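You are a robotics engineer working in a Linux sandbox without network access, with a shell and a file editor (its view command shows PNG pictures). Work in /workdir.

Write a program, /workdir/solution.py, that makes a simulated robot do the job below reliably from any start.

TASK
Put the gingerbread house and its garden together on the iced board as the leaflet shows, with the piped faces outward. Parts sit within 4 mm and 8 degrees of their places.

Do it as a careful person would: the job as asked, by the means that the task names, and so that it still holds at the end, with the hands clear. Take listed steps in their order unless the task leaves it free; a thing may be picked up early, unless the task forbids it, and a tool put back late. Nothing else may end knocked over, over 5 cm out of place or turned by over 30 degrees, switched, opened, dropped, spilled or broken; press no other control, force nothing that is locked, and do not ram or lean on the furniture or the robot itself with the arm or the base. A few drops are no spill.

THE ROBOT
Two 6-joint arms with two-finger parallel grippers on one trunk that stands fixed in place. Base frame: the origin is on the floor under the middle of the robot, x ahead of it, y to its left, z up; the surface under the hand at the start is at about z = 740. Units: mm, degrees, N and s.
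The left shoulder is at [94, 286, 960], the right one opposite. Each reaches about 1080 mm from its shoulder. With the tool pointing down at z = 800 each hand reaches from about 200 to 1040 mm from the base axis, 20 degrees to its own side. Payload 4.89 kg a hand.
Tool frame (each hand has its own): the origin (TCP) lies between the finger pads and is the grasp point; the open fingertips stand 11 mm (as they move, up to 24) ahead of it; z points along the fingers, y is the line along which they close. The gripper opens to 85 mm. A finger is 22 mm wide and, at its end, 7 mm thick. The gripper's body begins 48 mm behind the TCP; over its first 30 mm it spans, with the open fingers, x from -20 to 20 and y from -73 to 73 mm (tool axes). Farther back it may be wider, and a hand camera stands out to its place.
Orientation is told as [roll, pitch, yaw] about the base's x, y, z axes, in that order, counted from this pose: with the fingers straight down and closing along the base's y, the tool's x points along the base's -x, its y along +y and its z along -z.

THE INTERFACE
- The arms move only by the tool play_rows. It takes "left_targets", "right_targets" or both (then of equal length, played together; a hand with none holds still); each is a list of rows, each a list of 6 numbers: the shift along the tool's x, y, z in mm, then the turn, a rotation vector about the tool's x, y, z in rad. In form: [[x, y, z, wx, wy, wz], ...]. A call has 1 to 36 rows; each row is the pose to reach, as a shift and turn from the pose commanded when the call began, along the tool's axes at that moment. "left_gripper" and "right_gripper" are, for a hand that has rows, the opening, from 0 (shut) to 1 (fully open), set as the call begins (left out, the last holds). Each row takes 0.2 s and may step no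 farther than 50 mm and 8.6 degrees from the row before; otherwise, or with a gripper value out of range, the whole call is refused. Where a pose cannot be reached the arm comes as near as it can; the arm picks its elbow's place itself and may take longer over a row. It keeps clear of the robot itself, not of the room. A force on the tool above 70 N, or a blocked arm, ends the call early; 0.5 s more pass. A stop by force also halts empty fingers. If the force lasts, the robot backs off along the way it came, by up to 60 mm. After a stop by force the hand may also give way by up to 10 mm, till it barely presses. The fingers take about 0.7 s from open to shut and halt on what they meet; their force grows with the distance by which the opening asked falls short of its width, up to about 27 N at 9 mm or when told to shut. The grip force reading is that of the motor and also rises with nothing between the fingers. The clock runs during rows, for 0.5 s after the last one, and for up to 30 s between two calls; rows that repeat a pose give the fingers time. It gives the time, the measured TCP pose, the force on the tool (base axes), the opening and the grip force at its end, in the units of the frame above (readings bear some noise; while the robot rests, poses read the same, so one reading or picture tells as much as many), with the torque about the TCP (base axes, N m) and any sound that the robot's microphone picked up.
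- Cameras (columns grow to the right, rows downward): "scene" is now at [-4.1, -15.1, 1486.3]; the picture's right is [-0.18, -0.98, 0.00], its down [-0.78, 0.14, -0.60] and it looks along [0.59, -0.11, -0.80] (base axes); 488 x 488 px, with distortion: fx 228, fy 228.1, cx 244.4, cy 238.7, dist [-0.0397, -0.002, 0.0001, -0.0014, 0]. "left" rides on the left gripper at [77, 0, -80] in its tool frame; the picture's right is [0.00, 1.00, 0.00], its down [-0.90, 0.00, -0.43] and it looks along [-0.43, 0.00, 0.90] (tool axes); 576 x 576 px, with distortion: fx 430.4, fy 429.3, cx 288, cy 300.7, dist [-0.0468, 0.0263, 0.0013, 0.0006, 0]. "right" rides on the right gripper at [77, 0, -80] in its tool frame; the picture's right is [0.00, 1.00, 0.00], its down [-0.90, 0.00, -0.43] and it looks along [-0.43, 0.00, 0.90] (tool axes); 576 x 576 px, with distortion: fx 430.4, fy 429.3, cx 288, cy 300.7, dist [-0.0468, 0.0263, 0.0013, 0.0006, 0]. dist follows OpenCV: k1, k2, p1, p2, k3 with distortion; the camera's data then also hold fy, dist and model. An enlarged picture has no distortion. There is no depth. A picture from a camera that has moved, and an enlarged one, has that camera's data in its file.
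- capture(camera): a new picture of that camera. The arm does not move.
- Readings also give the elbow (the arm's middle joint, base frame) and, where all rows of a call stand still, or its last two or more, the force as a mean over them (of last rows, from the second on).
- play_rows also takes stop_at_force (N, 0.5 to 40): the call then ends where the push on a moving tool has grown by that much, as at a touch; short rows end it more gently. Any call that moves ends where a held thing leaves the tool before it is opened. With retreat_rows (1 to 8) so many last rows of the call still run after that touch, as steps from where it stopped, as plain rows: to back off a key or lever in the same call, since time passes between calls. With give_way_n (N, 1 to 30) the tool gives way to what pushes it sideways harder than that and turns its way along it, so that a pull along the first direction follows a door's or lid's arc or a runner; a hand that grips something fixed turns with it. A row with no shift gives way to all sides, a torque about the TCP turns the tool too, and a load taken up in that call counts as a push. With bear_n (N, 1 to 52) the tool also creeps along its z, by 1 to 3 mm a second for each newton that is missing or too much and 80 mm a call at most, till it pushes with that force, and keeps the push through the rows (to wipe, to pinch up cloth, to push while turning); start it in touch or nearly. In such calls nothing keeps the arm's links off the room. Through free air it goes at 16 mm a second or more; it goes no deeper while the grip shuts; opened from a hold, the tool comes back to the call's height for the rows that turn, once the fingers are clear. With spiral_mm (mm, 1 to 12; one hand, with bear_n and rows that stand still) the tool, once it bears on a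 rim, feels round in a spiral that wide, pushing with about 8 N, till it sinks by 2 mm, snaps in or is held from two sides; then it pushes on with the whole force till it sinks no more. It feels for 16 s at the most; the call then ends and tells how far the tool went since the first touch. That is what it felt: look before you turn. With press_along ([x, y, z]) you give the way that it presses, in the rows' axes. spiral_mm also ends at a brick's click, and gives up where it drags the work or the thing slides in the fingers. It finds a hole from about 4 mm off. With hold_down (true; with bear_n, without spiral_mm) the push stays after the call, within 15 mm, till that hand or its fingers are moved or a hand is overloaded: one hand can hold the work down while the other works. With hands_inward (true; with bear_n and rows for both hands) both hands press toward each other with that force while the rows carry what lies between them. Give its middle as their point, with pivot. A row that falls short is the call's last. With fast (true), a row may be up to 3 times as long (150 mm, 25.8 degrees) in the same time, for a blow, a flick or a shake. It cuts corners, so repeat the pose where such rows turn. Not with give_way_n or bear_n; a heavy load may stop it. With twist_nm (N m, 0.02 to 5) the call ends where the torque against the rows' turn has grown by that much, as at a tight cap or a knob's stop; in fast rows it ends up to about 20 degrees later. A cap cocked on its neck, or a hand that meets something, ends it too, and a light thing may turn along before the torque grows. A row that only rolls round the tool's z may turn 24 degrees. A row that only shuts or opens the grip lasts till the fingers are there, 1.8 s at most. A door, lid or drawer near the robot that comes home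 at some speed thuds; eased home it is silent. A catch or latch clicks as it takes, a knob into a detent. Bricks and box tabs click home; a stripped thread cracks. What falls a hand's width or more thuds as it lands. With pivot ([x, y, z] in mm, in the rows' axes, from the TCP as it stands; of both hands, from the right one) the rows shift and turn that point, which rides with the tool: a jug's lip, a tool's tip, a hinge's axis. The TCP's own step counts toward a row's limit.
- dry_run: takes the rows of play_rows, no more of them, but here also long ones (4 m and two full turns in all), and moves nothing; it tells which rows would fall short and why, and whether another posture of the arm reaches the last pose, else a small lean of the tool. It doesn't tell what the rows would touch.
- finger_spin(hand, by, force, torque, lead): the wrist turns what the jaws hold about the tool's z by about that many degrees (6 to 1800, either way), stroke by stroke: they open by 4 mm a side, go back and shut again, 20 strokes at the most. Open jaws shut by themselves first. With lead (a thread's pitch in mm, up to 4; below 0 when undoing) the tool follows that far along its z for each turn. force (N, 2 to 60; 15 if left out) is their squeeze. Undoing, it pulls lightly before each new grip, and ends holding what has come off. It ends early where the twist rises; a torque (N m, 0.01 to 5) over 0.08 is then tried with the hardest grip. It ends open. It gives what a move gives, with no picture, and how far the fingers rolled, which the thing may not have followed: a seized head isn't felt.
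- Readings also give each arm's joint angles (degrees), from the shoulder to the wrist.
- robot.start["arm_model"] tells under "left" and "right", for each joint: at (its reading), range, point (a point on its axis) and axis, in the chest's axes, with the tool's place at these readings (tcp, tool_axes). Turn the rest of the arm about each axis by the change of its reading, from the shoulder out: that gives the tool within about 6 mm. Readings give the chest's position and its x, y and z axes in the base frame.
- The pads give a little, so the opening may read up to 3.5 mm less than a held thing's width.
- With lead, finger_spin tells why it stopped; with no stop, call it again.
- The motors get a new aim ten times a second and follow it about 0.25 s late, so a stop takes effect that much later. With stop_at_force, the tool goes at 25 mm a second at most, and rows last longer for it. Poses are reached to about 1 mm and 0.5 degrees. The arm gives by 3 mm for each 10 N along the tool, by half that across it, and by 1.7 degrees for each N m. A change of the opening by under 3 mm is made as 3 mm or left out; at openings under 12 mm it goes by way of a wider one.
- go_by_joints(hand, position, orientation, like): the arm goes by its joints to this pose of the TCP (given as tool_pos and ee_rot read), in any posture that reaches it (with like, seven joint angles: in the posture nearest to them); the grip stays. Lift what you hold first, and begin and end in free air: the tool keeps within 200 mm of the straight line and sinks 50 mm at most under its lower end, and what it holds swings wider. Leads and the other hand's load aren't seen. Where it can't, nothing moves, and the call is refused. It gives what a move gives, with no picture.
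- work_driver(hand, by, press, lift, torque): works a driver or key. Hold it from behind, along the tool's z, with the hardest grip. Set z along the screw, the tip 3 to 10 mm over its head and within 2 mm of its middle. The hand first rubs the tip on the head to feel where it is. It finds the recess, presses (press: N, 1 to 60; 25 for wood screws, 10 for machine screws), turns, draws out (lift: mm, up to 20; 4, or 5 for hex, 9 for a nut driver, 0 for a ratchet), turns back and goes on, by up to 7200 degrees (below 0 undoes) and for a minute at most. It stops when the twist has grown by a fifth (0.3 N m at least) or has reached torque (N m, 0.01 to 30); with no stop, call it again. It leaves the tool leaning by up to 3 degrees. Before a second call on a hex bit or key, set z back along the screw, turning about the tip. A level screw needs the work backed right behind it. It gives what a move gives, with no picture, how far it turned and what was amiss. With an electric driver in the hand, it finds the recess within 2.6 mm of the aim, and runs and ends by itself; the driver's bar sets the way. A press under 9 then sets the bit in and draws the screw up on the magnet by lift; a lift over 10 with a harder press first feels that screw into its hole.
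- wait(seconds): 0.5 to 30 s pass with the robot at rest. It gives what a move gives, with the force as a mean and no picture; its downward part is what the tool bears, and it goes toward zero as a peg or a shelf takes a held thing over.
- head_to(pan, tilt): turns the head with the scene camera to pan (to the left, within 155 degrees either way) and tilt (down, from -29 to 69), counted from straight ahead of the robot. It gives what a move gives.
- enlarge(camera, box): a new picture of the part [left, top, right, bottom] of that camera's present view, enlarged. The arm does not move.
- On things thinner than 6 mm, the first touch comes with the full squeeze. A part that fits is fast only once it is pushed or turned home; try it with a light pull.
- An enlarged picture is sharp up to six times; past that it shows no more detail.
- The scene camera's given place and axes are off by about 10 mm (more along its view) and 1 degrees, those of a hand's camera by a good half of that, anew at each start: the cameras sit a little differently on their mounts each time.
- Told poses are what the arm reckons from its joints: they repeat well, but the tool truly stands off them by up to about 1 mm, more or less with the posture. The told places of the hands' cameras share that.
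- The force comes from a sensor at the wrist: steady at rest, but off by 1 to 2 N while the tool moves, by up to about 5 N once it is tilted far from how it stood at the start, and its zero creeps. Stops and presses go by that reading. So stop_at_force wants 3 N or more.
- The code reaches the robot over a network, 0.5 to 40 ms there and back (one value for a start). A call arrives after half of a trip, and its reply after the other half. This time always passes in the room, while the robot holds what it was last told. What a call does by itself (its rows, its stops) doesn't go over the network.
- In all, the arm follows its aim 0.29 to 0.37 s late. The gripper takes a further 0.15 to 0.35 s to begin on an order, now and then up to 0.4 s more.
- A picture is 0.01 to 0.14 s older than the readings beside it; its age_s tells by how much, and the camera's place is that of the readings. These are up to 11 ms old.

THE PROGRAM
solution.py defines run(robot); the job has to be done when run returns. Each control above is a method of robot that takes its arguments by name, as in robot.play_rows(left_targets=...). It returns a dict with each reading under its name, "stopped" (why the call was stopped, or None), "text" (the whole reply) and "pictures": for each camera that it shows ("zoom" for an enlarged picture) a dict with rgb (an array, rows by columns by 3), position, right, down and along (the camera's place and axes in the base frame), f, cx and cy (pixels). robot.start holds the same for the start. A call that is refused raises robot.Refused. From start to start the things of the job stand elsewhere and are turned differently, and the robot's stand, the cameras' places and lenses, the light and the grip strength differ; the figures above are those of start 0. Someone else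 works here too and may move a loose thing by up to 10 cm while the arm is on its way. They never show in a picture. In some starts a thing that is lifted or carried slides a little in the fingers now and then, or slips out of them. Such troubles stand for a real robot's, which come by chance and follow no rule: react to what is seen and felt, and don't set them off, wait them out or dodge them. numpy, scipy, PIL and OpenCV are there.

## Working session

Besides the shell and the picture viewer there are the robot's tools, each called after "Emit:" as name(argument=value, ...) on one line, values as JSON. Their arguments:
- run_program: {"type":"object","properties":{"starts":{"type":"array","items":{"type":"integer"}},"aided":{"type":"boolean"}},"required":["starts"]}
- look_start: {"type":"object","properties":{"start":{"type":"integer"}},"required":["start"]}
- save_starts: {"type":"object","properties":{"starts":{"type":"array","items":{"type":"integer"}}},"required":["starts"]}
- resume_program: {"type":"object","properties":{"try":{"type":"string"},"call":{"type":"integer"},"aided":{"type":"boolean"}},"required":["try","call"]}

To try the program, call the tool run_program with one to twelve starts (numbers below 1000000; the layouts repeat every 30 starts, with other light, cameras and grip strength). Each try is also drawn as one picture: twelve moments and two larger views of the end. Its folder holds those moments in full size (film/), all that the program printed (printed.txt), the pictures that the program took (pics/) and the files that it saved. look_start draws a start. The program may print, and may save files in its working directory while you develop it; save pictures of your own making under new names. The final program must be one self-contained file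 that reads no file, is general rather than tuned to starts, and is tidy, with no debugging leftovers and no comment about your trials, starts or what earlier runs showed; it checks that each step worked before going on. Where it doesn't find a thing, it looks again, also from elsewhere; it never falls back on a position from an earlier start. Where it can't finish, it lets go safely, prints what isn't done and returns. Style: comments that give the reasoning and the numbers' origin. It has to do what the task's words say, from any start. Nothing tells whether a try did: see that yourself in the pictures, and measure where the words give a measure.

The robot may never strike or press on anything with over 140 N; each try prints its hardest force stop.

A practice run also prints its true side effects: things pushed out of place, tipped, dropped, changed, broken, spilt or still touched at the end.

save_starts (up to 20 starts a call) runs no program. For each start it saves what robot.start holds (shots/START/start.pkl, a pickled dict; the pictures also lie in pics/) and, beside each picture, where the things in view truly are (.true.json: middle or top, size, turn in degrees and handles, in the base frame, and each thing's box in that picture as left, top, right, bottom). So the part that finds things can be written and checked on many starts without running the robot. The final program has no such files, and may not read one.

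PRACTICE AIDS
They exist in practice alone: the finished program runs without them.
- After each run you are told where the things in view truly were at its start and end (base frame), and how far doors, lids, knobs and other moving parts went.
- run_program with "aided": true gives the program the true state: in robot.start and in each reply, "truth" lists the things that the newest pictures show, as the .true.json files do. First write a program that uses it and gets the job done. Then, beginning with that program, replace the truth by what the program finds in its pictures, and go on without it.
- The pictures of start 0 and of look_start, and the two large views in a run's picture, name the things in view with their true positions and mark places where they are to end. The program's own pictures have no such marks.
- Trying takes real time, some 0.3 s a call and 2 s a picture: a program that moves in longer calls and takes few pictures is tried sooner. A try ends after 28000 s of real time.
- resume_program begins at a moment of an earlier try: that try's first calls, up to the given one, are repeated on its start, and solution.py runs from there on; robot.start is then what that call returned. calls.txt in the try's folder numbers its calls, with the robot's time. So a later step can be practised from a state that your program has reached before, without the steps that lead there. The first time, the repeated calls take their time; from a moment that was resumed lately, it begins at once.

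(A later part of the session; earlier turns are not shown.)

```bash
cd /workdir; cat src/c_vision.py
```

```text
# -------------------------------------------------------------------- vision
# Things are found by laying their models' outlines on the edges in the pictures.


def ratio(a, b):
    return (a - b) / (a + b + 12.0)  # the 12 keeps grain in dark places from counting as colour


# For each material: a picture feature that is higher on it than beside it, and the least step that counts.
# Hues are cut off at about that of white, or piping would pass for biscuit in front of something green.
CUES = {
    "biscuit": (lambda c: ratio(c[..., 0], c[..., 1]).clip(0.04), 0.07),
    "green": (lambda c: ratio(c[..., 1], c[..., 0]).clip(0), 0.07),
    "wood": (lambda c: ratio(c[..., 0], c[..., 2]), 0.08),
    "red": (lambda c: ratio(c[..., 0], c[..., 1]).clip(0.04), 0.12),
    "yellow": (lambda c: ratio(c[..., 1], c[..., 2]), 0.08),
    "sugar": (lambda c: np.log(c[..., 2] + 12), 0.08),
    "sheet": (lambda c: np.log(c.mean(-1) + 12), 0.04),
    "icing": (lambda c: np.log(c.mean(-1) + 12), 0.04),
    "ink": (lambda c: -np.log(c[..., 2] + 12), 0.15),
    "hole": (lambda c: -np.log(c.mean(-1) + 12), 0.1),
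}
# How far (mm) a material's edges may seem to lie from their places: the sheet's silver rim may show dark or bright.
ROUGHNESS = {"sheet": 4.0, "wood": 1.0, "icing": 0.7, "rim": 0.7}


class Shot:
    """One picture, freed of distortion, with the places of its camera and the tools, and the robot's own bodies."""

    def __init__(self, camera, picture):
        self.camera, self.tools, self.limbs = camera, {}, []
        axes = np.array([picture["right"], picture["down"], picture["along"]], float).T
        self.told = frame(Rotation.from_matrix(axes).as_matrix(), picture["position"])
        self.f, self.centre = picture["f"], np.array([picture["cx"], picture["cy"]], float)
        rgb = np.ascontiguousarray(picture["rgb"])
        if "dist" in picture:
            lens = np.array([[self.f, 0, picture["cx"]], [0, picture["fy"], picture["cy"]], [0, 0, 1]])
            pinhole = lens.copy()
            pinhole[1, 1] = self.f
            rgb = cv2.undistort(rgb, lens, np.asarray(picture["dist"], float), None, pinhole)
        self.rgb = cv2.GaussianBlur(rgb.astype(np.float32), (0, 0), 0.7)
        self.size = np.array(rgb.shape[1::-1])

    def pixels(self, points):
        """Pixels of points given in the camera's frame."""
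        return points[..., :2] / np.maximum(points[..., 2:], 1.0) * self.f + self.centre

    def rays(self, pixels):
        flat = (np.asarray(pixels, float) - self.centre) / self.f
        return unit(np.concatenate([flat, np.ones_like(flat[..., :1])], -1))

    def shows(self, pixels, margin=0):
        return np.all((pixels >= margin) & (pixels <= self.size - 1 - margin), -1)

    def colours(self, pixels):
        """Colours at an array (rows, columns, 2) of pixels."""
        at = pixels.astype(np.float32)
        return cv2.remap(self.rgb, at[..., 0], at[..., 1], cv2.INTER_CUBIC, borderMode=cv2.BORDER_REPLICATE).clip(0)


class Sight:
    """What the cameras can tell about the bodies, given each camera's error on its mount."""

    def __init__(self, bodies):
        self.mounts = {camera: np.eye(4) for camera in ("scene", "left", "right")}
        # How far the mounts may be off, as the robot's notes tell it, until they have been measured.
        self.doubts = {"left": (6, 6, 8, 0.6, 0.6, 0.6), "right": (6, 6, 8, 0.6, 0.6, 0.6), "scene": (9, 9, 12, 1, 1, 1)}
        self.bodies = bodies

    def eye(self, shot):
        return shot.told @ self.mounts[shot.camera]

    def seen_from(self, shot, body):
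        """The body's pose in the camera's frame."""
        return inv(self.eye(shot)) @ (shot.tools[body.hand] @ body.pose if body.hand else body.pose)

    def cast(self, shot, rays):
        distance, material = np.full(len(rays), np.inf), np.full(len(rays), "", "U8")
        for body in self.bodies + shot.limbs:
            if body.pose is not None:
                back = inv(self.seen_from(shot, body))
                d, m = body.cast(back[:3, 3], rays @ back[:3, :3].T)
                material, distance = np.where(d < distance, m, material), np.minimum(d, distance)
        return distance, material

    def outline(self, shot, body):
        """The visible samples of a body's outline: points on the body, outward picture normals, materials."""
        pose = self.seen_from(shot, body)
        points = apply(pose, body.edges[:, 0])
        along, first, second = np.moveaxis(body.edges[:, 1:] @ pose[:3, :3].T, 1, 0)
        sight = unit(points)
        keep = (np.sum(first * sight, 1) * np.sum(second * sight, 1) < 0) & (points[:, 2] > 20)
        keep &= (np.abs(np.sum(along * sight, 1)) < 0.97) & shot.shows(shot.pixels(points), 6)
        points, along, sight, material = points[keep], along[keep], sight[keep], body.edge_materials[keep]
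        across = np.cross(along, sight)
        across *= np.sign(np.sum(across * (first + second)[keep], 1))[:, None]
        normals, pixels = unit(across[:, :2]), shot.pixels(points)
        depth = np.linalg.norm(points, axis=1)
        probes = np.concatenate([pixels + normals * offset for offset in (-2, 0, 3)])
        distance, hit = (a.reshape(3, -1) for a in self.cast(shot, shot.rays(probes)))
        # The edge must not be hidden, nor lie against more of its own material (a joint between two pieces).
        clear = (distance[1] > depth - 1.5) & ((distance[0] > depth - 12) | (hit[0] == material))
        clear &= (distance[2] > depth - 6) & (hit[2] != material)
        return body.edges[keep, 0][clear], normals[clear], material[clear]

    def match(self, shot, body, outline, reach):
        """For an outline's samples: the pixel of the matching edge within `reach` pixels, and whether there is one."""
        points, normals, material = outline
        pixels = shot.pixels(apply(self.seen_from(shot, body), points))
        if not len(points):
            return pixels, np.zeros(0, bool)
        offsets = np.arange(-reach - 3, reach + 3.1, 0.5)
        line = pixels[:, None] + normals[:, None] * offsets[:, None]
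        beside = normals[:, None, ::-1] * (1, -1)
        profile = np.mean([shot.colours(line + beside * k) for k in (-1, 0, 1)], 0)
        slope = np.linalg.norm(profile[:, 7:-5] - profile[:, 5:-7], axis=2)
        score = np.where(slope > 4, slope, 0)
        for name, (feature, least) in CUES.items():
            rows = material == name
            if rows.any():
                value = feature(profile[rows])
                step = (value[:, :-12] + value[:, 2:-10] - value[:, 10:-2] - value[:, 12:]) / 2
                score[rows] = np.where(step > least, np.sqrt(score[rows]) * np.minimum(step, 4 * least), 0)
        offsets = offsets[6:-6]
        peak = np.zeros_like(score, bool)
        peak[:, 1:-1] = (slope[:, 1:-1] >= slope[:, :-2]) & (slope[:, 1:-1] > slope[:, 2:])
        score = score * peak * np.exp(-0.5 * (offsets / reach) ** 2) * shot.shows(line[:, 6:-6], 3)
        best = score.argmax(1).clip(1, len(offsets) - 2)
        before, top, after = (slope[np.arange(len(best)), best + k] for k in (-1, 0, 1))
        fine = offsets[best] + 0.25 * (before - after) / np.minimum(before - 2 * top + after, -1e-6)
        found = score.max(1) > 0
        return pixels + normals * np.where(found, fine, 0)[:, None], found

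    def fit(self, shots, bodies, free, reaches=(10, 6, 3, 2)):
        """Move bodies and camera mounts until the bodies' outlines lie on the edges in the shots.

        `free` maps a body or a camera's name to the spread expected along and about its own three axes (0 holds
        it). A body takes along what it carries. Returns, per body, the share of its outline that was matched.
        """
        pairs = list(itertools.product(shots, bodies))
        keys = list(free)
        spread = np.array([np.r_[free[k][:3], np.radians(free[k][3:])] for k in keys]).ravel()
        prior = [self.mounts[k] if isinstance(k, str) else k.local @ k.pivot for k in keys]
        state, outlines, hits = np.zeros(len(spread)), None, {}
        for reach in reaches:
            if outlines is None or reach > 2:
                outlines = [self.outline(shot, body) for shot, body in pairs]
            matches = [self.match(*pair, outline, reach) for pair, outline in zip(pairs, outlines)]
            for _ in range(4):
                normal, pull = np.eye(len(state)), -state / np.maximum(spread, 1e-12)
                hits = {body: [] for body in bodies}
                for (shot, body), (points, normals, material), (targets, found) in zip(pairs, outlines, matches):
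                    if not len(points):
                        continue
                    seen = apply(self.seen_from(shot, body), points)
                    miss = np.sum((targets - shot.pixels(seen)) * normals, 1)
                    scale = shot.f / seen[:, 2]  # pixels to the mm
                    rough = sum(mm * (material == name) for name, mm in ROUGHNESS.items()) * scale
                    hits[body] += list((found & (np.abs(miss) < np.maximum(1.5, 0.6 * scale)))[rough < 8])
                    slope = np.c_[normals, -np.sum(normals * seen[:, :2], 1) / seen[:, 2]] * scale[:, None]
                    rows = np.zeros((len(points), len(state)))
                    for key in {body, body.carrier, shot.camera} & set(keys):
                        back = np.eye(4) if key == shot.camera else inv(self.seen_from(shot, key) @ key.pivot)
                        own = slope @ back[:3, :3].T * (-1 if key == shot.camera else 1)
                        rows[:, 6 * keys.index(key):][:, :6] = np.c_[own, cross(apply(back, seen), own)]
                    rows *= spread
                    # Neighbouring samples err alike, so each counts as if it were off by 2 pixels.
                    weight = found / (1 + (miss / max(0.7, reach / 4)) ** 2) / (2.0 ** 2 + rough ** 2)
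                    normal += rows.T @ (rows * weight[:, None])
                    pull += rows.T @ (weight * miss)
                state += spread * np.linalg.solve(normal, pull)
                for i, key in enumerate(keys):
                    moved = prior[i] @ from_step(state[6 * i:6 * i + 6])
                    if isinstance(key, str):
                        self.mounts[key] = moved
                    else:
                        key.local = moved @ inv(key.pivot)
        return {body: np.sum(hit) / max(len(hit), 12) for body, hit in hits.items()}
```

```bash
cd /workdir; cat src/d_arm.py src/e_plan.py
```

```text
# ---------------------------------------------------------- arms and grippers
# Link lengths are those of robot.start["arm_model"]; the joint that never moves is left out.

HANDS = ("left", "right")
UPPER_ARM, FOREARM, WRIST, HAND_LENGTH, OFFSET = 425.0, 392.0, 100.0, 242.0, 134.0
DOWN = np.diag([-1.0, 1.0, -1.0])  # the tool's axes at roll = pitch = yaw = 0
# Inside the joints' ranges, and clear of the stretched elbow and the straight wrist, where the arm is hard to steer.
JOINT_LOW = np.array([-120, -60, 8, -55, 22, -173.5])
JOINT_HIGH = np.array([120, 105, 150, 200, 158, 173.5])
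# The hand camera in the tool frame: the picture's right, down and view, and its place.
CAMERA = frame(np.array([[0, 1, 0], [-0.9018, 0, -0.4322], [-0.4322, 0, 0.9018]]).T, (76.9, 0, -79.1))


def shoulder_of(hand):
    return np.array([60.0, -420.0 if hand == "right" else 420.0, 960.0])


def dot(a, b):
    return np.einsum("...i,...i", a, b)


def joints_for(hand, tools):
    """Joint angles (..., 6) with the elbow up for tool poses (..., 4, 4); NaN where the arm is too short."""
    side = 1 if hand == "right" else -1
    x, z = tools[..., :3, 0], tools[..., :3, 2]
    wrist = tools[..., :3, 3] - HAND_LENGTH * z - shoulder_of(hand)
    with np.errstate(invalid="ignore"):
        swing = np.arctan2(wrist[..., 1], wrist[..., 0])
        swing = swing - np.arcsin(OFFSET * side / np.linalg.norm(wrist[..., :2], axis=-1))
        out = np.stack([np.cos(swing), np.sin(swing), 0 * swing], -1)
        across = cross(Z, out)
        link = unit(cross(z, across))
        forearm_end = wrist - WRIST * link
        far, high = dot(forearm_end, out), forearm_end[..., 2]
        elbow = np.arccos((far ** 2 + high ** 2 - UPPER_ARM ** 2 - FOREARM ** 2) / (2 * UPPER_ARM * FOREARM))
    lift = np.arctan2(far, high) - np.arctan2(FOREARM * np.sin(elbow), UPPER_ARM + FOREARM * np.cos(elbow))
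    nod = lift + elbow - np.arctan2(-link[..., 2], dot(link, out))
    lean = np.arccos(np.clip(side * dot(z, across), -1, 1))
    roll = side * np.arctan2(-dot(x, cross(z, link)), -dot(x, link))
    return np.degrees(np.stack([side * swing, lift, elbow, nod, lean, roll], -1))


def in_range(joints):
    return np.all((joints >= JOINT_LOW) & (joints <= JOINT_HIGH), -1)


def skeleton(hand, joints):
    """Tool poses, and the arm's links as (start, end, radius), for joint angles (..., 6)."""
    side = 1 if hand == "right" else -1
    swing, lift, elbow, nod, lean, roll = np.moveaxis(np.radians(joints)[..., None], -2, 0)
    out = np.cos(swing) * X + np.sin(side * swing) * Y
    across = side * cross(Z, out)
    pitch = lift + elbow - nod
    link = out * np.cos(pitch) - Z * np.sin(pitch)
    z = across * np.cos(lean) - (Z * np.cos(pitch) + out * np.sin(pitch)) * np.sin(lean)
    x = -link * np.cos(roll) - cross(z, link) * np.sin(side * roll)
    root = shoulder_of(hand) + 0 * out
    bend = root + UPPER_ARM * (out * np.sin(lift) + Z * np.cos(lift))
    end = bend + FOREARM * (out * np.sin(lift + elbow) + Z * np.cos(lift + elbow))
    wrist = end + OFFSET * across + WRIST * link
    tools = np.tile(np.eye(4), (*x.shape[:-1], 1, 1))
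    tools[..., :3, :] = np.stack([x, cross(z, x), z, wrist + HAND_LENGTH * z], -1)
    links = [(root + 138 * across, bend + 138 * across, 50), (bend + 147 * across, bend + 27 * across, 58),
             (bend + 7 * across, end + 7 * across, 39), (end - 13 * across, end + OFFSET * across, 41),
             (end + OFFSET * across - 20 * link, wrist, 41), (wrist - 20 * z, wrist + 105 * z, 41)]
    return tools, links


def tip_reach(opening):
    """How far the fingertips stand ahead of the TCP: they swing on 57.5 mm links, from 11 when open to 24."""
    return np.sqrt(57.5 ** 2 - (opening / 2 - 5.7) ** 2) - 33.1


def fingers(opening):
    """Both fingers with their links, as measured on pictures of one hand taken by the other."""
    def bar(a, b, half_width):
        return [(x, y + 6.5 * np.cos(t), z + 6.5 * np.sin(t))
                for x in (-half_width, half_width) for y, z in (a, b) for t in np.arange(8) * np.pi / 4]

    face, tip, crank = opening / 2, tip_reach(opening), np.radians(39 - 45.8 * opening / 85)
    knuckle = (30.6 + 31.7 * np.cos(crank), -83.5 + 31.7 * np.sin(crank))
    bone = ((7.5, 7, 6), (7.5, 12.5, 8), (13.5, 31, 48), (13.5, 31, 56), (13.5, 2, 50))
    finger = [list(itertools.product((-11, 11), (face, face + 7), (tip - 37.5, tip))),
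              [(side * x, face + y, tip - z) for x, y, z in bone for side in (-1, 1)],
              bar((face + 25.5, tip - 51), knuckle, 14), bar((13.2, -77.5), (face + 7.5, tip - 44.5), 19.5),
              bar((30.6, -83.5), knuckle, 6)]
    return [np.multiply(piece, (1, side, 1)) for piece in finger for side in (-1, 1)]


@functools.lru_cache(None)
def gripper(opening, hand=None):
    """The fingers with the palm, the plug on its one side, the camera on the other, and the wrist's flange."""
    pieces = [[(x, side * y, z) for x in (-16, 16) for side in (-1, 1) for y, z in ((14, -48), (43, -78), (38, -100))],
              list(itertools.product((-56, -30), (-17, 17), (-121, -83))),
              [(x, y, z) for y in (-14, 14) for x, z in ((86, -83), (62, -94), (37, -126), (73, -118), (98, -105))]]
    solids = [Solid(piece, "gripper", fitted=False) for piece in fingers(opening) + pieces]
    solids.append(rod((0, 0, -100), (0, 0, -165), 39, "gripper", fitted=False))
    return Body("gripper", solids, pose=np.eye(4), hand=hand)


def arm_at(hand, tool):
    """The arm's links, for what they hide in a picture."""
    links = skeleton(hand, np.nan_to_num(joints_for(hand, tool)))[1]
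    return Body("arm", [rod(a + unit(a - b) * r, b + unit(b - a) * r / 2, r, "arm", 8, fitted=False) for a, b, r in links],
                pose=np.eye(4))


@functools.lru_cache(None)
def skin(body):
    """Points about 6 mm apart on a body's surface, with all its corners."""
    points = [body.corners]
    for solid in body.solids:
        for a, b, c in solid.corners[ConvexHull(solid.corners).simplices]:
            u, v = np.meshgrid(*(np.linspace(0, 1, int(np.linalg.norm(p - a) / 3) + 2) for p in (b, c)))
            points.append((a + u[..., None] * (b - a) + v[..., None] * (c - a))[u + v <= 1.001])
    points = np.concatenate(points)
    kept = np.unique(np.round(points / 6), axis=0, return_index=True)[1]
    return points[np.union1d(kept, np.arange(len(body.corners)))]


def clearance(points, radius, bodies, far):
    """The least gap of balls of a radius (one, or one each) to the table and the bodies, up to `far`."""
    radius = np.broadcast_to(radius, points.shape[:-1]).ravel()
    points = np.ascontiguousarray(points.reshape(-1, 3).T)  # numpy is much faster along rows
    least = min(far, np.min(points[2] - radius) - TABLE)
    if not bodies:
        return least
    poses = np.array([body.pose for body in bodies])
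    middles = np.einsum("nij,nj->ni", poses[:, :3, :3], [body.middle for body in bodies]) + poses[:, :3, 3]
    spans = np.einsum("nij,nj->ni", np.abs(poses[:, :3, :3]), [body.half for body in bodies])
    apart = np.maximum(points.min(1) - middles - spans, middles - spans - points.max(1)).max(1) - radius.max()
    for i in np.argsort(apart):
        if apart[i] >= least or least < -3:
            break
        body, local = bodies[i], poses[i, :3, :3].T @ (points - poses[i, :3, 3:])
        near = (np.abs(local - body.middle[:, None]) - body.half[:, None]).max(0) - radius < least
        if near.any():
            least = min(least, np.min(body.distance(local[:, near].T) - radius[near]))
    return least


def arm_clearance(hand, joints, bodies, far):
    """The least gap of an arm's links, taken as strings of balls, for joint angles (n, 6)."""
    centres, radii = [], []
    for (start, end, radius), count in zip(skeleton(hand, joints)[1], (16, 6, 20, 8, 6, 6)):
        centres.append(start[:, None] + (end - start)[:, None] * np.linspace(0, 1, count)[:, None])
        radii += [radius] * count
    return clearance(np.concatenate(centres, 1), np.array(radii), bodies, far)


def swept(points, poses):
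    """Points (m, 3) as they stand at each of some poses (n, 4, 4)."""
    poses = np.asarray(poses)
    return points @ poses[:, :3, :3].transpose(0, 2, 1) + poses[:, None, :3, 3]


# ------------------------------------------------------------------ planning
# A part goes from rest to rest in one hand. Where no single grasp suits both its rest and its place, it is
# set down on a rack in between and taken anew. Costs are plain scores: 1 is a slight drawback.

PLAY = 9      # the open jaws are this much wider than the part
BACK = 55.0   # the empty hand comes and goes this far along its fingers
REGRASP = 7.0

# The tool's pose in the part's frame, the part's width between the pads, and the opening to ask for.
Grasp = collections.namedtuple("Grasp", "tool width shut cost")
# A pose of the part at rest, and the shifts (base axes) by which it leaves that pose; the first just frees it.
Seat = collections.namedtuple("Seat", "pose way cost")
Move = collections.namedtuple("Move", "hand grasp take put last")


def grasps_at(tips, width, cost):
    """The two grasps, camera on either side, whose fingertips stand at a pose with z against the approach."""
    tool = tips @ frame(DOWN) @ shift(0, 0, -tip_reach(width))
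    # A lollipop's ball keeps a dent from about 8 N on; asking 3 mm less than its width gives about 4 N.
    # The thin things take the full grip.
    shut = width - 3 if width > 20 else 0
    return [Grasp(tool, width, shut, cost), Grasp(tool @ turn(Z, 180), width, shut, cost)]


def biscuit_grasps(part):
    """Grasps of the two faces, all round the upper outline; large pad contact near the middle is best."""
    grasps = []
    pad = np.array([(x, 0, z) for x in np.arange(-10, 11, 2) for z in np.arange(1, 37, 2)])  # 4 mm2 each
    fine = part.kind == "fence"  # it has the least room, so it gets the most choice
    for lean, aside in itertools.product(np.arange(-60, 61, 7.5 if fine else 15), range(-60, 61, 5 if fine else 10)):
        start = shift(part.middle) @ turn(Y, lean) @ shift(aside, 0, 200)
        entry = part.cast(start[:3, 3], -start[None, :3, 2])[0][0]
        for depth in (11, 15, 20, 26, 32) if np.isfinite(entry) else ():
            tips = start @ shift(0, 0, -entry - depth)
            touching = apply(tips, pad)[part.distance(apply(tips, pad)) < 0]
            if len(touching) >= 40 and touching[:, 2].min() > 16:
                cost = (lean / 40) ** 2 + (touching[:, 0].mean() / 30) ** 2 + 150 / len(touching)
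                grasps += grasps_at(tips, 7, cost)
    return grasps


def candy_grasps():
    """The pads' lowest corner reaches only a little past the middle, as the roofs' edges stand there."""
    grasps = []
    for x, lean, roll in itertools.product((0, -20, 20, -45, 45), range(-45, 46, 15), range(-30, 31, 15)):
        edge = -11 * np.sign(lean)
        tips = turn(X, roll) @ shift(x, 0, -4 - abs(lean) / 25) @ turn(Y, lean) @ shift(edge, 0, 0)
        grasps += grasps_at(tips, 10, (lean / 25) ** 2 + (roll / 20) ** 2 + (x / 40) ** 2)
    return grasps


def lollipop_grasps():
    """Grasps of the ball. To stand a lying lollipop up, the hand takes it at a slant, pointing along the stick."""
    grasps = []
    for lean in (0, 12, -12, 24, -24, 36, -36):
        grasps += grasps_at(turn(Y, lean) @ shift(0, 0, -14), 23, (lean / 25) ** 2)
    for swing, lean in itertools.product(range(0, 360, 15), (0, 12, 22, 30, 38, 46, 54)):
        if abs(np.sin(np.radians(swing))) < 0.9:  # else the stick would meet a pad
            # The pad's lower corner stays 2.3 mm above the ground. Shallow grasps, also with one finger
            # raised, are for a ball that lies against an edge.
            inset = (BALL - 2.3) / (np.cos(np.radians(lean)) + np.sin(np.radians(lean)))
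            for roll, depth in ((0, inset), (0, 4.5), (16, 4), (-16, 4))[:4 if lean < 40 else 1]:
                tips = inv(LYING) @ turn(Z, swing) @ turn(Y, -lean) @ turn(X, roll)
                cost = 0.5 + (lean / 50) ** 2 + 4 * np.sin(np.radians(swing)) ** 2 + (3 if depth < 5 else 0)
                grasps += grasps_at(tips @ shift(11 - inset, 0, -depth), 23, cost)
    # The nearer the stick comes to the line of sight, the more of it the ball hides from the hand's camera.
    angles = [np.degrees(np.arccos(unit(apply(grasp.tool, CAMERA[:3, 3]))[2])) for grasp in grasps]
    return [grasp._replace(cost=grasp.cost + max(55 - angle, 0) / 6) for grasp, angle in zip(grasps, angles)]


@functools.lru_cache(None)
def grasps_of(part):
    grasps = {"candy": candy_grasps, "lollipop": lollipop_grasps}.get(part.kind, lambda: biscuit_grasps(part))()
    return [g for g in grasps if gripper(g.width + PLAY).distance(apply(inv(g.tool), skin(part))).min() > 0.5]


def straight_up(pose, height, cost=0.0):
    return Seat(pose, np.array([Z * height, Z * (height + 18)]), cost)


def lolls(part, pose):
    """Whether this is a lollipop that lies on its side."""
    return part.kind == "lollipop" and pose[2, 2] < 0.9


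def seats_at(part, pose, height=17):
    """The seats that are one and the same rest, as the part's shape doesn't tell them apart."""
    if lolls(part, pose):
        side = unit(np.cross(pose[:3, 2], Z))
        pose = frame(np.c_[np.cross(side, pose[:3, 2]), side, pose[:3, 2]], pose[:3, 3])
    elif part.kind == "lollipop":
        return [straight_up(shift(pose[:3, 3]) @ turn(Z, angle), height) for angle in range(0, 360, 15)]
    if part.kind == "candy":
        side = unit(np.cross(Z, pose[:3, 0]))
        pose = frame(np.c_[pose[:3, 0], side, np.cross(pose[:3, 0], side)], pose[:3, 3])
        return [straight_up(pose @ turn(Z, end) @ turn(X, roll), height) for end in (0, 180) for roll in (0, -15, 15)]
    return [straight_up(pose, height)]


def final_seats(part, place):
    """How a part may be let go so that it ends at its place."""
    if part.kind == "gable":  # it comes down past the whole height of the walls
        return seats_at(part, place, 74)
    if part.kind == "candy":  # the fingers can't follow it all the way into the ridge
        return seats_at(part, shift(0, 0, 5) @ place)
    if part.kind == "roof":  # with its top raised, a finger under it clears the other roof
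        return [straight_up(place @ turn(X, angle), 14, angle / 8) for angle in range(0, 25, 4)]
    if part.kind == "fence":
        # It may come in level under the roofs' overhang, lean away from them, and drop the last few mm.
        front = -place[:3, 1] * 35
        ways = ([Z * 17, Z * 35], [Z * 17, front + Z * 17, front + Z * 50])
        return [Seat(shift(0, 0, short) @ place @ turn(X, lean), np.array(way) - Z * short,
                     (short + lean + len(way)) / 3) for short, lean, way in itertools.product((0, 4), (0, 4), ways)]
    return seats_at(part, place)


def spare_rests(part, racks, others, spots):
    """Free places where the part can wait for a new grasp: on the racks, or at bare `spots` of the table."""
    garden = racks[1].pose
    if part.kind == "lollipop":
        poses = [garden @ shift(x, -60, RACK_FLOOR + STICK) for x in (-40, 40)]
        poses += [shift(spot + Z * BALL) @ turn(Z, angle) @ LYING
                  for spot in (*apply(garden, [(0, -60, RACK_FLOOR)]), *spots) for angle in range(0, 360, 20)]
    elif part.kind == "candy":
        poses = [garden @ shift(x, y, 24) for x in (-40, 40) for y in (0, 60, 120)]
    else:
        slots = [rack.pose @ shift(x, y, RACK_FLOOR) for rack in racks for y in rack.slots
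                 for x in ((0,) if part.half[0] > 30 else (-45, 0, 45))]
        poses = [slot @ turn(Z, angle) for slot in slots for angle in (0, 180)]
    loose = [body for body in others if body not in racks]
    return [seats_at(part, pose) for pose in poses
            if clearance(apply(shift(0, 0, 9) @ pose, skin(part)), 0, loose, 8) >= 8
            and (pose[2, 2] > 0.9 or clearance(apply(shift(0, 0, 4) @ pose, skin(part)), 0, racks, 3) >= 3)]


def strain(hand, tools):
    """The cost of reaching tool poses: endless out of reach, and growing toward the joints' limits."""
    joints = joints_for(hand, tools)
    room = np.minimum(joints - JOINT_LOW, JOINT_HIGH - joints)
    return np.where(in_range(joints), np.sum((1 - room / (20, 20, 20, 20, 20, 4)).clip(0) ** 2, -1) * 2, np.inf)


def crowding(hand, grasp, seat, others):
    """The cost of how near arm and hand come to other things at a seat, empty and loaded; endless if too near."""
    tool = seat.pose @ grasp.tool
    empty = [tool @ shift(0, 0, -back) for back in (0, 12, 30, BACK)]
    corners = np.r_[[np.zeros(3)], seat.way]
    loaded = [shift(a + (b - a) * k) @ tool for a, b in zip(corners, corners[1:]) for k in (0.5, 1)]
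    room = 8.0
    for poses, play, every in (([tool], PLAY, 5), ([tool], PLAY, 1), (empty[1:], PLAY, 1), (loaded, 0, 1)):
        points = skin(gripper(grasp.width + play))[::every]
        # The fingertips' places are known best; all behind them gets a margin.
        room = clearance(swept(points, poses), np.where(points[:, 2] > 16, 0, 1.0), others, room)
        if room < 0.5:
            return np.inf
        if every > 1:
            arm = arm_clearance(hand, joints_for(hand, np.array([tool, empty[-1], loaded[-1]])), others, 35)
            if arm < 4:
                return np.inf
    return 10 / (room + 0.5) - 10 / 8.5 + 100 / arm - 100 / 35


def plan_moves(part, goal, spares, others, shunned=(), at_first=None):
    """The cheapest moves that bring a part, from its rest or from a hand, to a seat of the goal, and their cost.

    This is Dijkstra's search over rests and grasps. Crowding is slow to work out, so that is only done when a
    candidate comes to the front of the queue. `shunned` lists the hands and tool poses at which something has
    gone wrong. With `at_first`, the first move is made among these bodies instead, and only to a spare rest.
    """
    holds = [part.hold(), part.grasp] if part.hand else []
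    grasps = holds + grasps_of(part)
    tools = np.array([grasp.tool for grasp in grasps])
    rests = [[] if part.hand else seats_at(part, part.pose), goal, *spares]
    seats = [seat for rest in rests for seat in rest]
    rest_of = np.repeat(np.arange(len(rests)), [len(rest) for rest in rests])
    cost = np.zeros((2, len(grasps), len(seats)))
    for (h, hand), (s, seat) in itertools.product(enumerate(HANDS), enumerate(seats)):
        at = seat.pose @ tools
        ends = np.array([at, at @ shift(0, 0, -BACK), *(shift(v) @ at for v in seat.way)])
        # With the fingers nearer to level than 25 degrees, the wrist would come too close to the table.
        cost[h, :, s] = np.where(at[:, 2, 2] < -0.42, strain(hand, ends).max(0) + seat.cost, np.inf)
        for tool in (tool for other, tool in shunned if other == hand):
            cost[h, :, s] += 6 * (np.sum(((at - tool) / (0.4, 0.4, 0.4, 15)) ** 2, (1, 2)) < 1)
        if holds:  # a lollipop can be laid down as it was taken, however it has turned in the fingers since
            cost[h, 0 if lolls(part, seat.pose) else 1, s] = np.inf
    put_cost = np.where(rest_of == 0, np.inf, cost + np.where(rest_of == 1, 0, REGRASP))
    ahead = put_cost.min(2)
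    queue, order, done = [], itertools.count(), set()

    def push(total, guess, *entry):
        if np.isfinite(total + guess):
            heapq.heappush(queue, (total + guess, next(order), total, guess, *entry))

    def take_from(rest, total, path):
        for h, g, s in np.argwhere(np.isfinite(cost + ahead[..., None]) & (rest_of == rest)):
            if g >= len(holds):
                push(total + grasps[g].cost + cost[h, g, s], ahead[h, g], False, (*path, (h, g, s)))

    @functools.lru_cache(None)
    def crowded(h, g, s, early):
        return np.inf if early and rest_of[s] == 1 else crowding(HANDS[h], grasps[g], seats[s], early or others)

    for g in range(len(holds)):
        push(0.0, 0.0, True, ((HANDS.index(part.hand), g, 0),))
    take_from(0, 0.0, ())
    while queue:
        _, _, total, guess, checked, path = heapq.heappop(queue)
        h, g, s = path[-1]
        holding = len(path) % 2
        early = tuple(at_first) if at_first and len(path) <= 2 else None
        state = (h, g, bool(early)) if holding else rest_of[s]
        if state in done:
            continue
        if not checked:
            push(total + crowded(h, g, s, early), guess, True, path)
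            continue
        done.add(state)
        if holding:
            for s in np.flatnonzero(np.isfinite(put_cost[h, g])):
                push(total + put_cost[h, g, s], 0.0, False, (*path, (h, g, s)))
        elif state == 1:
            return total, [Move(HANDS[h], grasps[g], seats[s], seats[to], rest_of[to] == 1)
                           for (h, g, s), (_, _, to) in zip(path[::2], path[1::2])]
        else:
            take_from(state, total, path)
    return np.inf, []


def open_spots(kit, count=5):
    """Places on the table amid the kit, well apart, with room for a lollipop and the fingers round it."""
    hull = ConvexHull(np.concatenate([apply(body.pose, body.corners)[:, :2] for body in kit])).equations
    grid = np.array([(x, y, TABLE) for x in range(300, 1000, 15) for y in range(-700, 700, 15)])
    grid = grid[(grid[:, :2] @ hull[:, :2].T + hull[:, 2]).max(1) < -30]
    room = np.min([body.distance(apply(inv(body.pose), grid + Z * 5)) - 25 * (body.name == "leaflet") for body in kit], 0)
    spots = []
    while len(spots) < count and room.max() > 32:
        spots.append(grid[room.argmax()])
        room[np.linalg.norm(grid - spots[-1], axis=1) < 110] = 0
    return spots


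def raised(hand, joints, level):
    """The arm swung up about its shoulder, keeping the tool's attitude, until the TCP is at a level."""
    steps = joints - np.outer(np.arange(0, 60, 0.5), (0, 1, 0, 1, 0, 0))
    steps = steps[:max(1, np.argmin(np.r_[np.all((steps > JOINT_LOW - 1)[:, [1, 3]], 1), False]))]
    return steps[np.argmax(np.r_[skeleton(hand, steps[:-1])[0][:, 2, 3] >= level, True])]


def between(hand, start, end):
    """Joint angles from one posture to another, so close that the tool steps 35 mm or 7 degrees at most."""
    tools = skeleton(hand, np.linspace(start, end, 21))[0]
    most = max(max(distance / 35, angle / 7) for distance, angle in map(gap, tools, tools[1:]))
    return np.linspace(start, end, int(20 * most) + 2)[1:]


def plan_route(hand, start, goal, points, bodies):
    """The tool poses of the lowest clear way up, across and down; None if there is none.

    `points` are those of the gripper and its load, in the tool frame.
    """
    def room(joints):
        finer = np.r_[joints, (joints[1:] + joints[:-1]) / 2]
        hand_room = min(clearance(apply(tool, points), 0, bodies, 30) for tool in skeleton(hand, finer)[0])
        return np.array([hand_room, arm_clearance(hand, finer, bodies, 30)])

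    ends = joints_for(hand, np.array([start, goal]))
    if not np.isfinite(ends).all():
        return None
    # Going up and down may be as tight as the ends themselves are; going across wants 25 mm.
    wanted = [np.minimum(room(ends[:1]) - 2, 6), 25, np.minimum(room(ends[1:]) - 2, 6)]
    for level in range(int(TABLE) + 200, int(TABLE) + 600, 40):
        first, second = (raised(hand, end, level) for end in ends)
        legs = [between(hand, ends[0], first), between(hand, first, second), between(hand, second, ends[1])]
        if all(np.all(room(legs[i]) >= wanted[i]) for i in (1, 0, 2)):
            return skeleton(hand, np.concatenate(legs))[0]
    return None
```

```bash
cd /workdir; cat src/f_find.py src/g_robot.py
```

```text
# ------------------------------------------------------------------- searching
# To find a thing anywhere, the pictures are mapped onto level planes over all that the arms can reach.

CELL = 4.0
PLANE = np.stack(np.meshgrid(np.arange(150, 1250, CELL), np.arange(-850, 850, CELL), 0, indexing="ij"), -1)[:, :, 0]


def plan_view(sight, shot, height):
    """The colours of a shot on the level plane at a height over the table, and where they are valid."""
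    pixels = shot.pixels(apply(inv(sight.eye(shot)), PLANE + Z * (TABLE + height))).clip(-9, 9999).astype(np.float32)
    valid = np.ones(shot.size[::-1], np.uint8)
    for body in shot.limbs:
        for corners in (apply(sight.seen_from(shot, body), solid.corners) for solid in body.solids):
            if corners[:, 2].min() > 5:
                cv2.fillConvexPoly(valid, cv2.convexHull(shot.pixels(corners).astype(np.int32)), 0)
    valid = cv2.erode(valid, np.ones((21, 21), np.uint8), borderValue=0)
    return shot.colours(pixels), cv2.remap(valid, pixels[..., 0], pixels[..., 1], cv2.INTER_NEAREST)


def slopes(sight, shots, material, height):
    """Per cell of a plane, the direction in which a material's cue rises, as a vector up to 1 long."""
    # From afar, wood must be told from biscuit as well as from the table: it is the yellower of the two.
    feature, least = (lambda c: c[..., 1] - c[..., 2], 14) if material == "wood" else CUES[material]
    total, count = np.zeros((*PLANE.shape[:2], 2), np.float32), 0.3
    for shot in shots:
        colours, valid = plan_view(sight, shot, height)
        slope = np.stack(np.gradient(cv2.GaussianBlur(feature(colours), (0, 0), 1.2)), -1) * valid[..., None]
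        total += slope / np.sqrt(np.sum(slope ** 2, -1, keepdims=True) + (least / 3) ** 2)
        count = count + valid[..., None]
    return cv2.GaussianBlur((total / count).astype(np.float32), (0, 0), 0.8).transpose(2, 0, 1)


def peaks(scores, count, apart):
    """The indices of the highest points of a map that lie some cells apart."""
    scores = scores.copy()
    for _ in range(count):
        i, j = np.unravel_index(scores.argmax(), scores.shape)
        yield i, j
        scores[max(i - apart, 0):i + apart + 1, max(j - apart, 0):j + apart + 1] = -np.inf


def likely_poses(sight, shots, body, count=3):
    """Poses on the table at which the edges of a body's plainest material lie on steps of that material's cue."""
    material = {"board": "sheet", "leaflet": "ink"}.get(body.name, "wood")
    probes = []
    for solid in (*body.solids, *body.marks):
        for point, along in solid.edges[:, :2] if solid.material == material else ():
            across = unit(np.cross(along, Z))
            probes.append((point, across * np.sign(across @ (point - solid.corners.mean(0)))))
    points, outward = np.moveaxis(np.random.default_rng(0).permutation(probes)[:90], 1, 0)
    heights = (points[:, 2] / 16).round() * 16
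    rim = int(np.linalg.norm(points[:, :2], axis=1).max() / CELL) + 2
    maps = {h: np.pad(slopes(sight, shots, material, h), ((0, 0), (rim, rim), (rim, rim))) for h in set(heights)}
    rows, columns = PLANE.shape[:2]
    angles = np.arange(0, 360, 4)
    scores = np.zeros((len(angles), *PLANE[::2, ::2].shape[:2]), np.float32)
    for score, angle in zip(scores, angles):
        cells = (apply(turn(Z, angle), points) / CELL).round().astype(int) + rim
        for (i, j, _), (x, y, _), h in zip(cells, apply(turn(Z, angle), outward).tolist(), heights):
            slope = maps[h][:, i:i + rows:2, j:j + columns:2]
            score -= x * slope[0] + y * slope[1]
    return [shift(PLANE[2 * i, 2 * j] + Z * TABLE) @ turn(Z, angles[scores[:, i, j].argmax()])
            for i, j in peaks(scores.max(0), count, 2)]


def likely_balls(sight, shots, colour, count=4):
    """Places of round spots that have more of a colour than nearly all around them."""
    weights = np.float32((1, -2, 1) if colour == "red" else (-0.2, 1.2, -1))
    heights = BALL + np.array([0, RACK_FLOOR, 20])  # on the table, on a rack, on its rails or the board
    scores = []
    for height in heights:
        total, seen = 0, 1
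        for shot in shots:
            colours, valid = plan_view(sight, shot, height)
            tint = cv2.GaussianBlur(colours @ weights, (0, 0), 0.9)
            ring = [np.roll(tint, (4.4 * heading(a)[:2]).round().astype(int), (0, 1)) for a in range(0, 360, 45)]
            total, seen = total + (tint - np.sort(ring, 0)[-2]).clip(0) * valid, seen + valid
        scores.append(total / seen)
    scores = np.array(scores)
    return [PLANE[i, j] + Z * (TABLE + heights[scores[:, i, j].argmax()]) for i, j in peaks(scores.max(0), count, 5)]


def streaks(sight, shot, ball, ways):
    """For directions from a lollipop's ball, how much like its stick the picture looks there.

    The stick is a pale bar that ends at the right length. It may be lighter or darker than what lies behind it,
    but unlike a shadow it has sharp edges. Where it would be in view and isn't, that counts against the direction.
    """
    def colours(points):
        return np.log(shot.colours(shot.pixels(points).clip(-9, 9999)) + 12)

    def edge(points, outward):
        """From 0 to 1, how plainly the colour changes within 1 mm of some points, more than it does on either side."""
        profile = np.array([colours(points + outward * mm) for mm in np.arange(-3, 4) * 0.7])
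        steps = np.linalg.norm(profile[2:] - profile[:-2], axis=-1)
        excess = (steps[1:-1].max(0) - 0.5 * (steps[0] + steps[-1]) - 0.015).clip(0)
        return excess / (excess + 0.05)

    pose = sight.seen_from(shot, ball)
    along = ways[:, None] @ pose[:3, :3].T
    ray = unit(pose[:3, 3] + along * STICK)
    aside = unit(cross(ray, along))
    onward = cross(aside, ray)
    # The tip's outline lies a little beyond its middle when it is seen at a slant.
    stick = pose[:3, 3] + (along * STICK + onward * 2.5 * np.abs(dot(along, ray))[..., None]) * np.linspace(0.3, 1, 12)[:, None]
    inner = colours(stick - onward * 1.5)
    pale = ((0.55 - np.ptp(inner, axis=-1)) / 0.15).clip(0, 1)
    left, right = (edge(stick[:, :-1] + side * aside * 3, side * aside) for side in (-1, 1))
    score = np.c_[(left + right + np.minimum(left, right)) / 3, 2 * edge(stick[:, -1:], onward)] * pale - 0.25
    # A coarse depth map round the ball tells which places are hidden.
    size = 1.5 * shot.f / pose[2, 3]
    cells, which = np.unique((shot.pixels(stick) / size).round() @ (1, 1j), return_inverse=True)
    pixels = np.c_[cells.real, cells.imag] * size
    depth = np.where(shot.shows(pixels, 6), sight.cast(shot, shot.rays(pixels))[0], 0)[which.reshape(score.shape)]
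    seen = depth > np.linalg.norm(stick, axis=-1) - 1.5
    score[:, 2:] -= 3 * (np.linalg.norm(inner[:, 2:] - inner[:, 1:-1], axis=-1) - 0.2).clip(0, 0.3) * seen[:, 1:-1] * seen[:, :-2]
    return np.sum(score * seen, 1) * np.sqrt(1 - dot(along, ray)[:, 0] ** 2)  # a foreshortened bar proves less


def fit_lollipop(sight, shots, part, cameras, trust):
    """Fit the ball, turn the stick to the streak that runs from it, and fit the whole.

    The `cameras` are trued on the ball, so that each of them sees the stick start at the right place. To leave
    its old direction, the stick needs a streak that is better by `trust`. Returns the share of the outline matched.
    """
    ball = Body("ball", part.solids[:1], pose=shift(part.pose[:3, 3]), hand=part.hand)
    others = Sight([ball if body is part else body for body in sight.bodies])
    others.mounts = sight.mounts
    pixels = int(max(6 * shot.f / np.linalg.norm(sight.seen_from(shot, ball)[:3, 3]) for shot in shots))
    others.fit(shots, [ball], {ball: (5, 1 if part.hand else 5, 5, 0, 0, 0), **cameras}, (pixels + 4, pixels // 2 + 3, 4, 2))
    k = np.arange(8000) + 0.5  # directions about 2.3 degrees apart
    ways = np.sqrt(1 - (1 - k / 4000) ** 2)[:, None] * heading(137.508 * k) + (k / 4000 - 1)[:, None] * Z
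    off = np.degrees(np.arccos(-ways @ part.pose[:3, 2]))
    if trust:
        ways, off = ways[off < 70], off[off < 70]
    axis = -ways[np.argmax(sum(streaks(others, shot, ball, ways) for shot in shots) - trust * np.minimum(off / 15, 1) ** 2)]
    axis = axis @ part.pose[:3, :3]
    part.set(ball.pose @ frame(part.pose[:3, :3]) @ turn(unit(np.cross(Z, axis)), np.degrees(np.arccos(axis[2]))),
             part.carrier, part.hand)
    return sight.fit(shots, [part], {part: (0.5, 0.5, 0.5, 3, 3, 0)}, (5, 3, 2))[part]


def find_lollipop(sight, shots, part, others):
    """Find a lollipop anywhere among the other bodies; tells whether that worked."""
    for place in likely_balls(sight, shots, part.materials[0]):
        part.set(shift(place))
        if fit_lollipop(sight, shots, part, {}, 0) > 0.7 and clearance(part.pose[None, :3, 3], 6, others, 1) > 0:
            return True
    part.set(None)
    return False


def find_among(sight, shots, part, poses):
    """Find a part at or near one of some poses; tells whether that worked."""
    tried = [(0.62, part.pose)]  # the least share of the outline that has to match
    for pose in poses:
        part.set(pose)
        tried.append((sight.fit(shots, [part], {part: (12, 2, 2, 6, 3, 3)}, (12, 7, 4, 2))[part], part.pose))
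    best = max(tried, key=lambda entry: entry[0])
    part.set(best[1])
    return best is not tried[0]


def find_stand(sight, shots, body):
    """Find the board, a rack or the leaflet anywhere, with what it carries; tells whether that worked."""
    seen = [body] + [other for other in sight.bodies if other.carrier is body]
    angles = (0,) if body.name == "leaflet" else (0, 180)  # a half turn doesn't change the others' outlines
    mounts = sight.mounts
    tried = [(0.62, None, mounts)]  # the least share of the outlines that has to match
    for pose in likely_poses(sight, shots, body):
        for angle in angles:
            body.set(pose @ turn(Z, angle))
            sight.mounts = dict(mounts)
            shares = sight.fit(shots, seen, {body: (15, 15, 0, 0, 0, 5), **sight.doubts}, (12, 7, 4, 2))
            tried.append((np.mean(list(shares.values())), body.pose, sight.mounts))
        if max(entry[0] for entry in tried) > 0.75:
            break
    _, body.local, sight.mounts = max(tried, key=lambda entry: entry[0])
    return body.pose is not None


# ------------------------------------------------------------------ controls


class Mishap(Exception):
    """A step didn't go as planned."""


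class Lost(Mishap):
    """A thing isn't where it was thought to be."""


def polyline(corners, step):
    """Poses from the first corner through the others, at most `step` mm and 4 degrees apart."""
    poses = []
    for start, end in zip(corners, corners[1:]):
        distance, angle = gap(start, end)
        count, whole = int(max(distance / step, angle / 4)) + 1, to_step(inv(start) @ end)
        poses += [start @ from_step(whole * (i + 1) / count) for i in range(count)]
    return poses


class Arms:
    """The robot's controls, in poses of the base frame."""

    def __init__(self, robot):
        self.robot = robot
        self.read(robot.start)
        self.lenses = {camera: Shot(camera, picture) for camera, picture in robot.start["pictures"].items()}
        self.cameras = {hand: inv(self.tools[hand]) @ self.lenses[hand].told for hand in HANDS}

    def read(self, reply):
        self.reading = reply
        self.tools = {hand: frame(Rotation.from_euler("xyz", reply[hand + "_ee_rot"], degrees=True).as_matrix() @ DOWN,
                                  reply[hand + "_tool_pos"]) for hand in HANDS}
        return reply["stopped"]

    def width(self, hand):
        return self.reading[hand + "_gripper_width"]

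    def play(self, hand, poses, **options):
        """Pass through poses and rest at the last. Returns why the robot stopped short, if it did."""
        poses = [*poses, poses[-1]]
        for first in range(0, len(poses), 24):  # 24 rows of 7 degrees stay under half a turn
            rows = [to_step(inv(self.tools[hand]) @ pose).tolist() for pose in poses[first:first + 24]]
            if self.read(self.robot.play_rows(**{hand + "_targets": rows}, **options)):
                return self.reading["stopped"]
        return None

    def line(self, hand, goal, step=12.0, **options):
        return self.play(hand, polyline([self.tools[hand], goal], step), **options)

    @staticmethod
    def must(stopped):
        if stopped:
            raise Mishap(f"the arm stopped: {stopped}")

    def settle(self, hand, goal):
        """Go to a pose and take out what the joints' play leaves over."""
        for _ in range(3):
            stopped = self.line(hand, goal)
            distance, angle = gap(self.tools[hand], goal)
            if stopped or distance + 1.5 * angle < 0.55:  # a degree counts as it does 85 mm from the TCP
                return stopped
        return None

    def feel_in(self, hand):
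        """Bear down lightly and feel round for the slot."""
        self.read(self.robot.play_rows(**{hand + "_targets": [[0.0] * 6] * 5}, bear_n=8, spiral_mm=3,
                                       press_along=(-self.tools[hand][2, :3]).tolist()))

    def jaws(self, hand, opening):
        self.read(self.robot.play_rows(**{hand + "_targets": [[0.0] * 6] * 3, hand + "_gripper": opening / 85}))

    def wait(self, seconds):
        self.read(self.robot.wait(seconds=seconds))

    def shoot(self, camera, box=None):
        reply = self.robot.enlarge(camera=camera, box=box) if box else self.robot.capture(camera=camera)
        shot = Shot(camera, reply["pictures"]["zoom" if box else camera])
        if camera in HANDS:  # the camera's place is told more finely than the tool's
            self.tools[camera] = shot.told @ inv(self.cameras[camera])
        shot.tools = dict(self.tools)
        shot.limbs = [body for hand in HANDS
                      for body in (gripper(min(round(self.width(hand)), 85), hand), arm_at(hand, self.tools[hand]))]
        return shot
```

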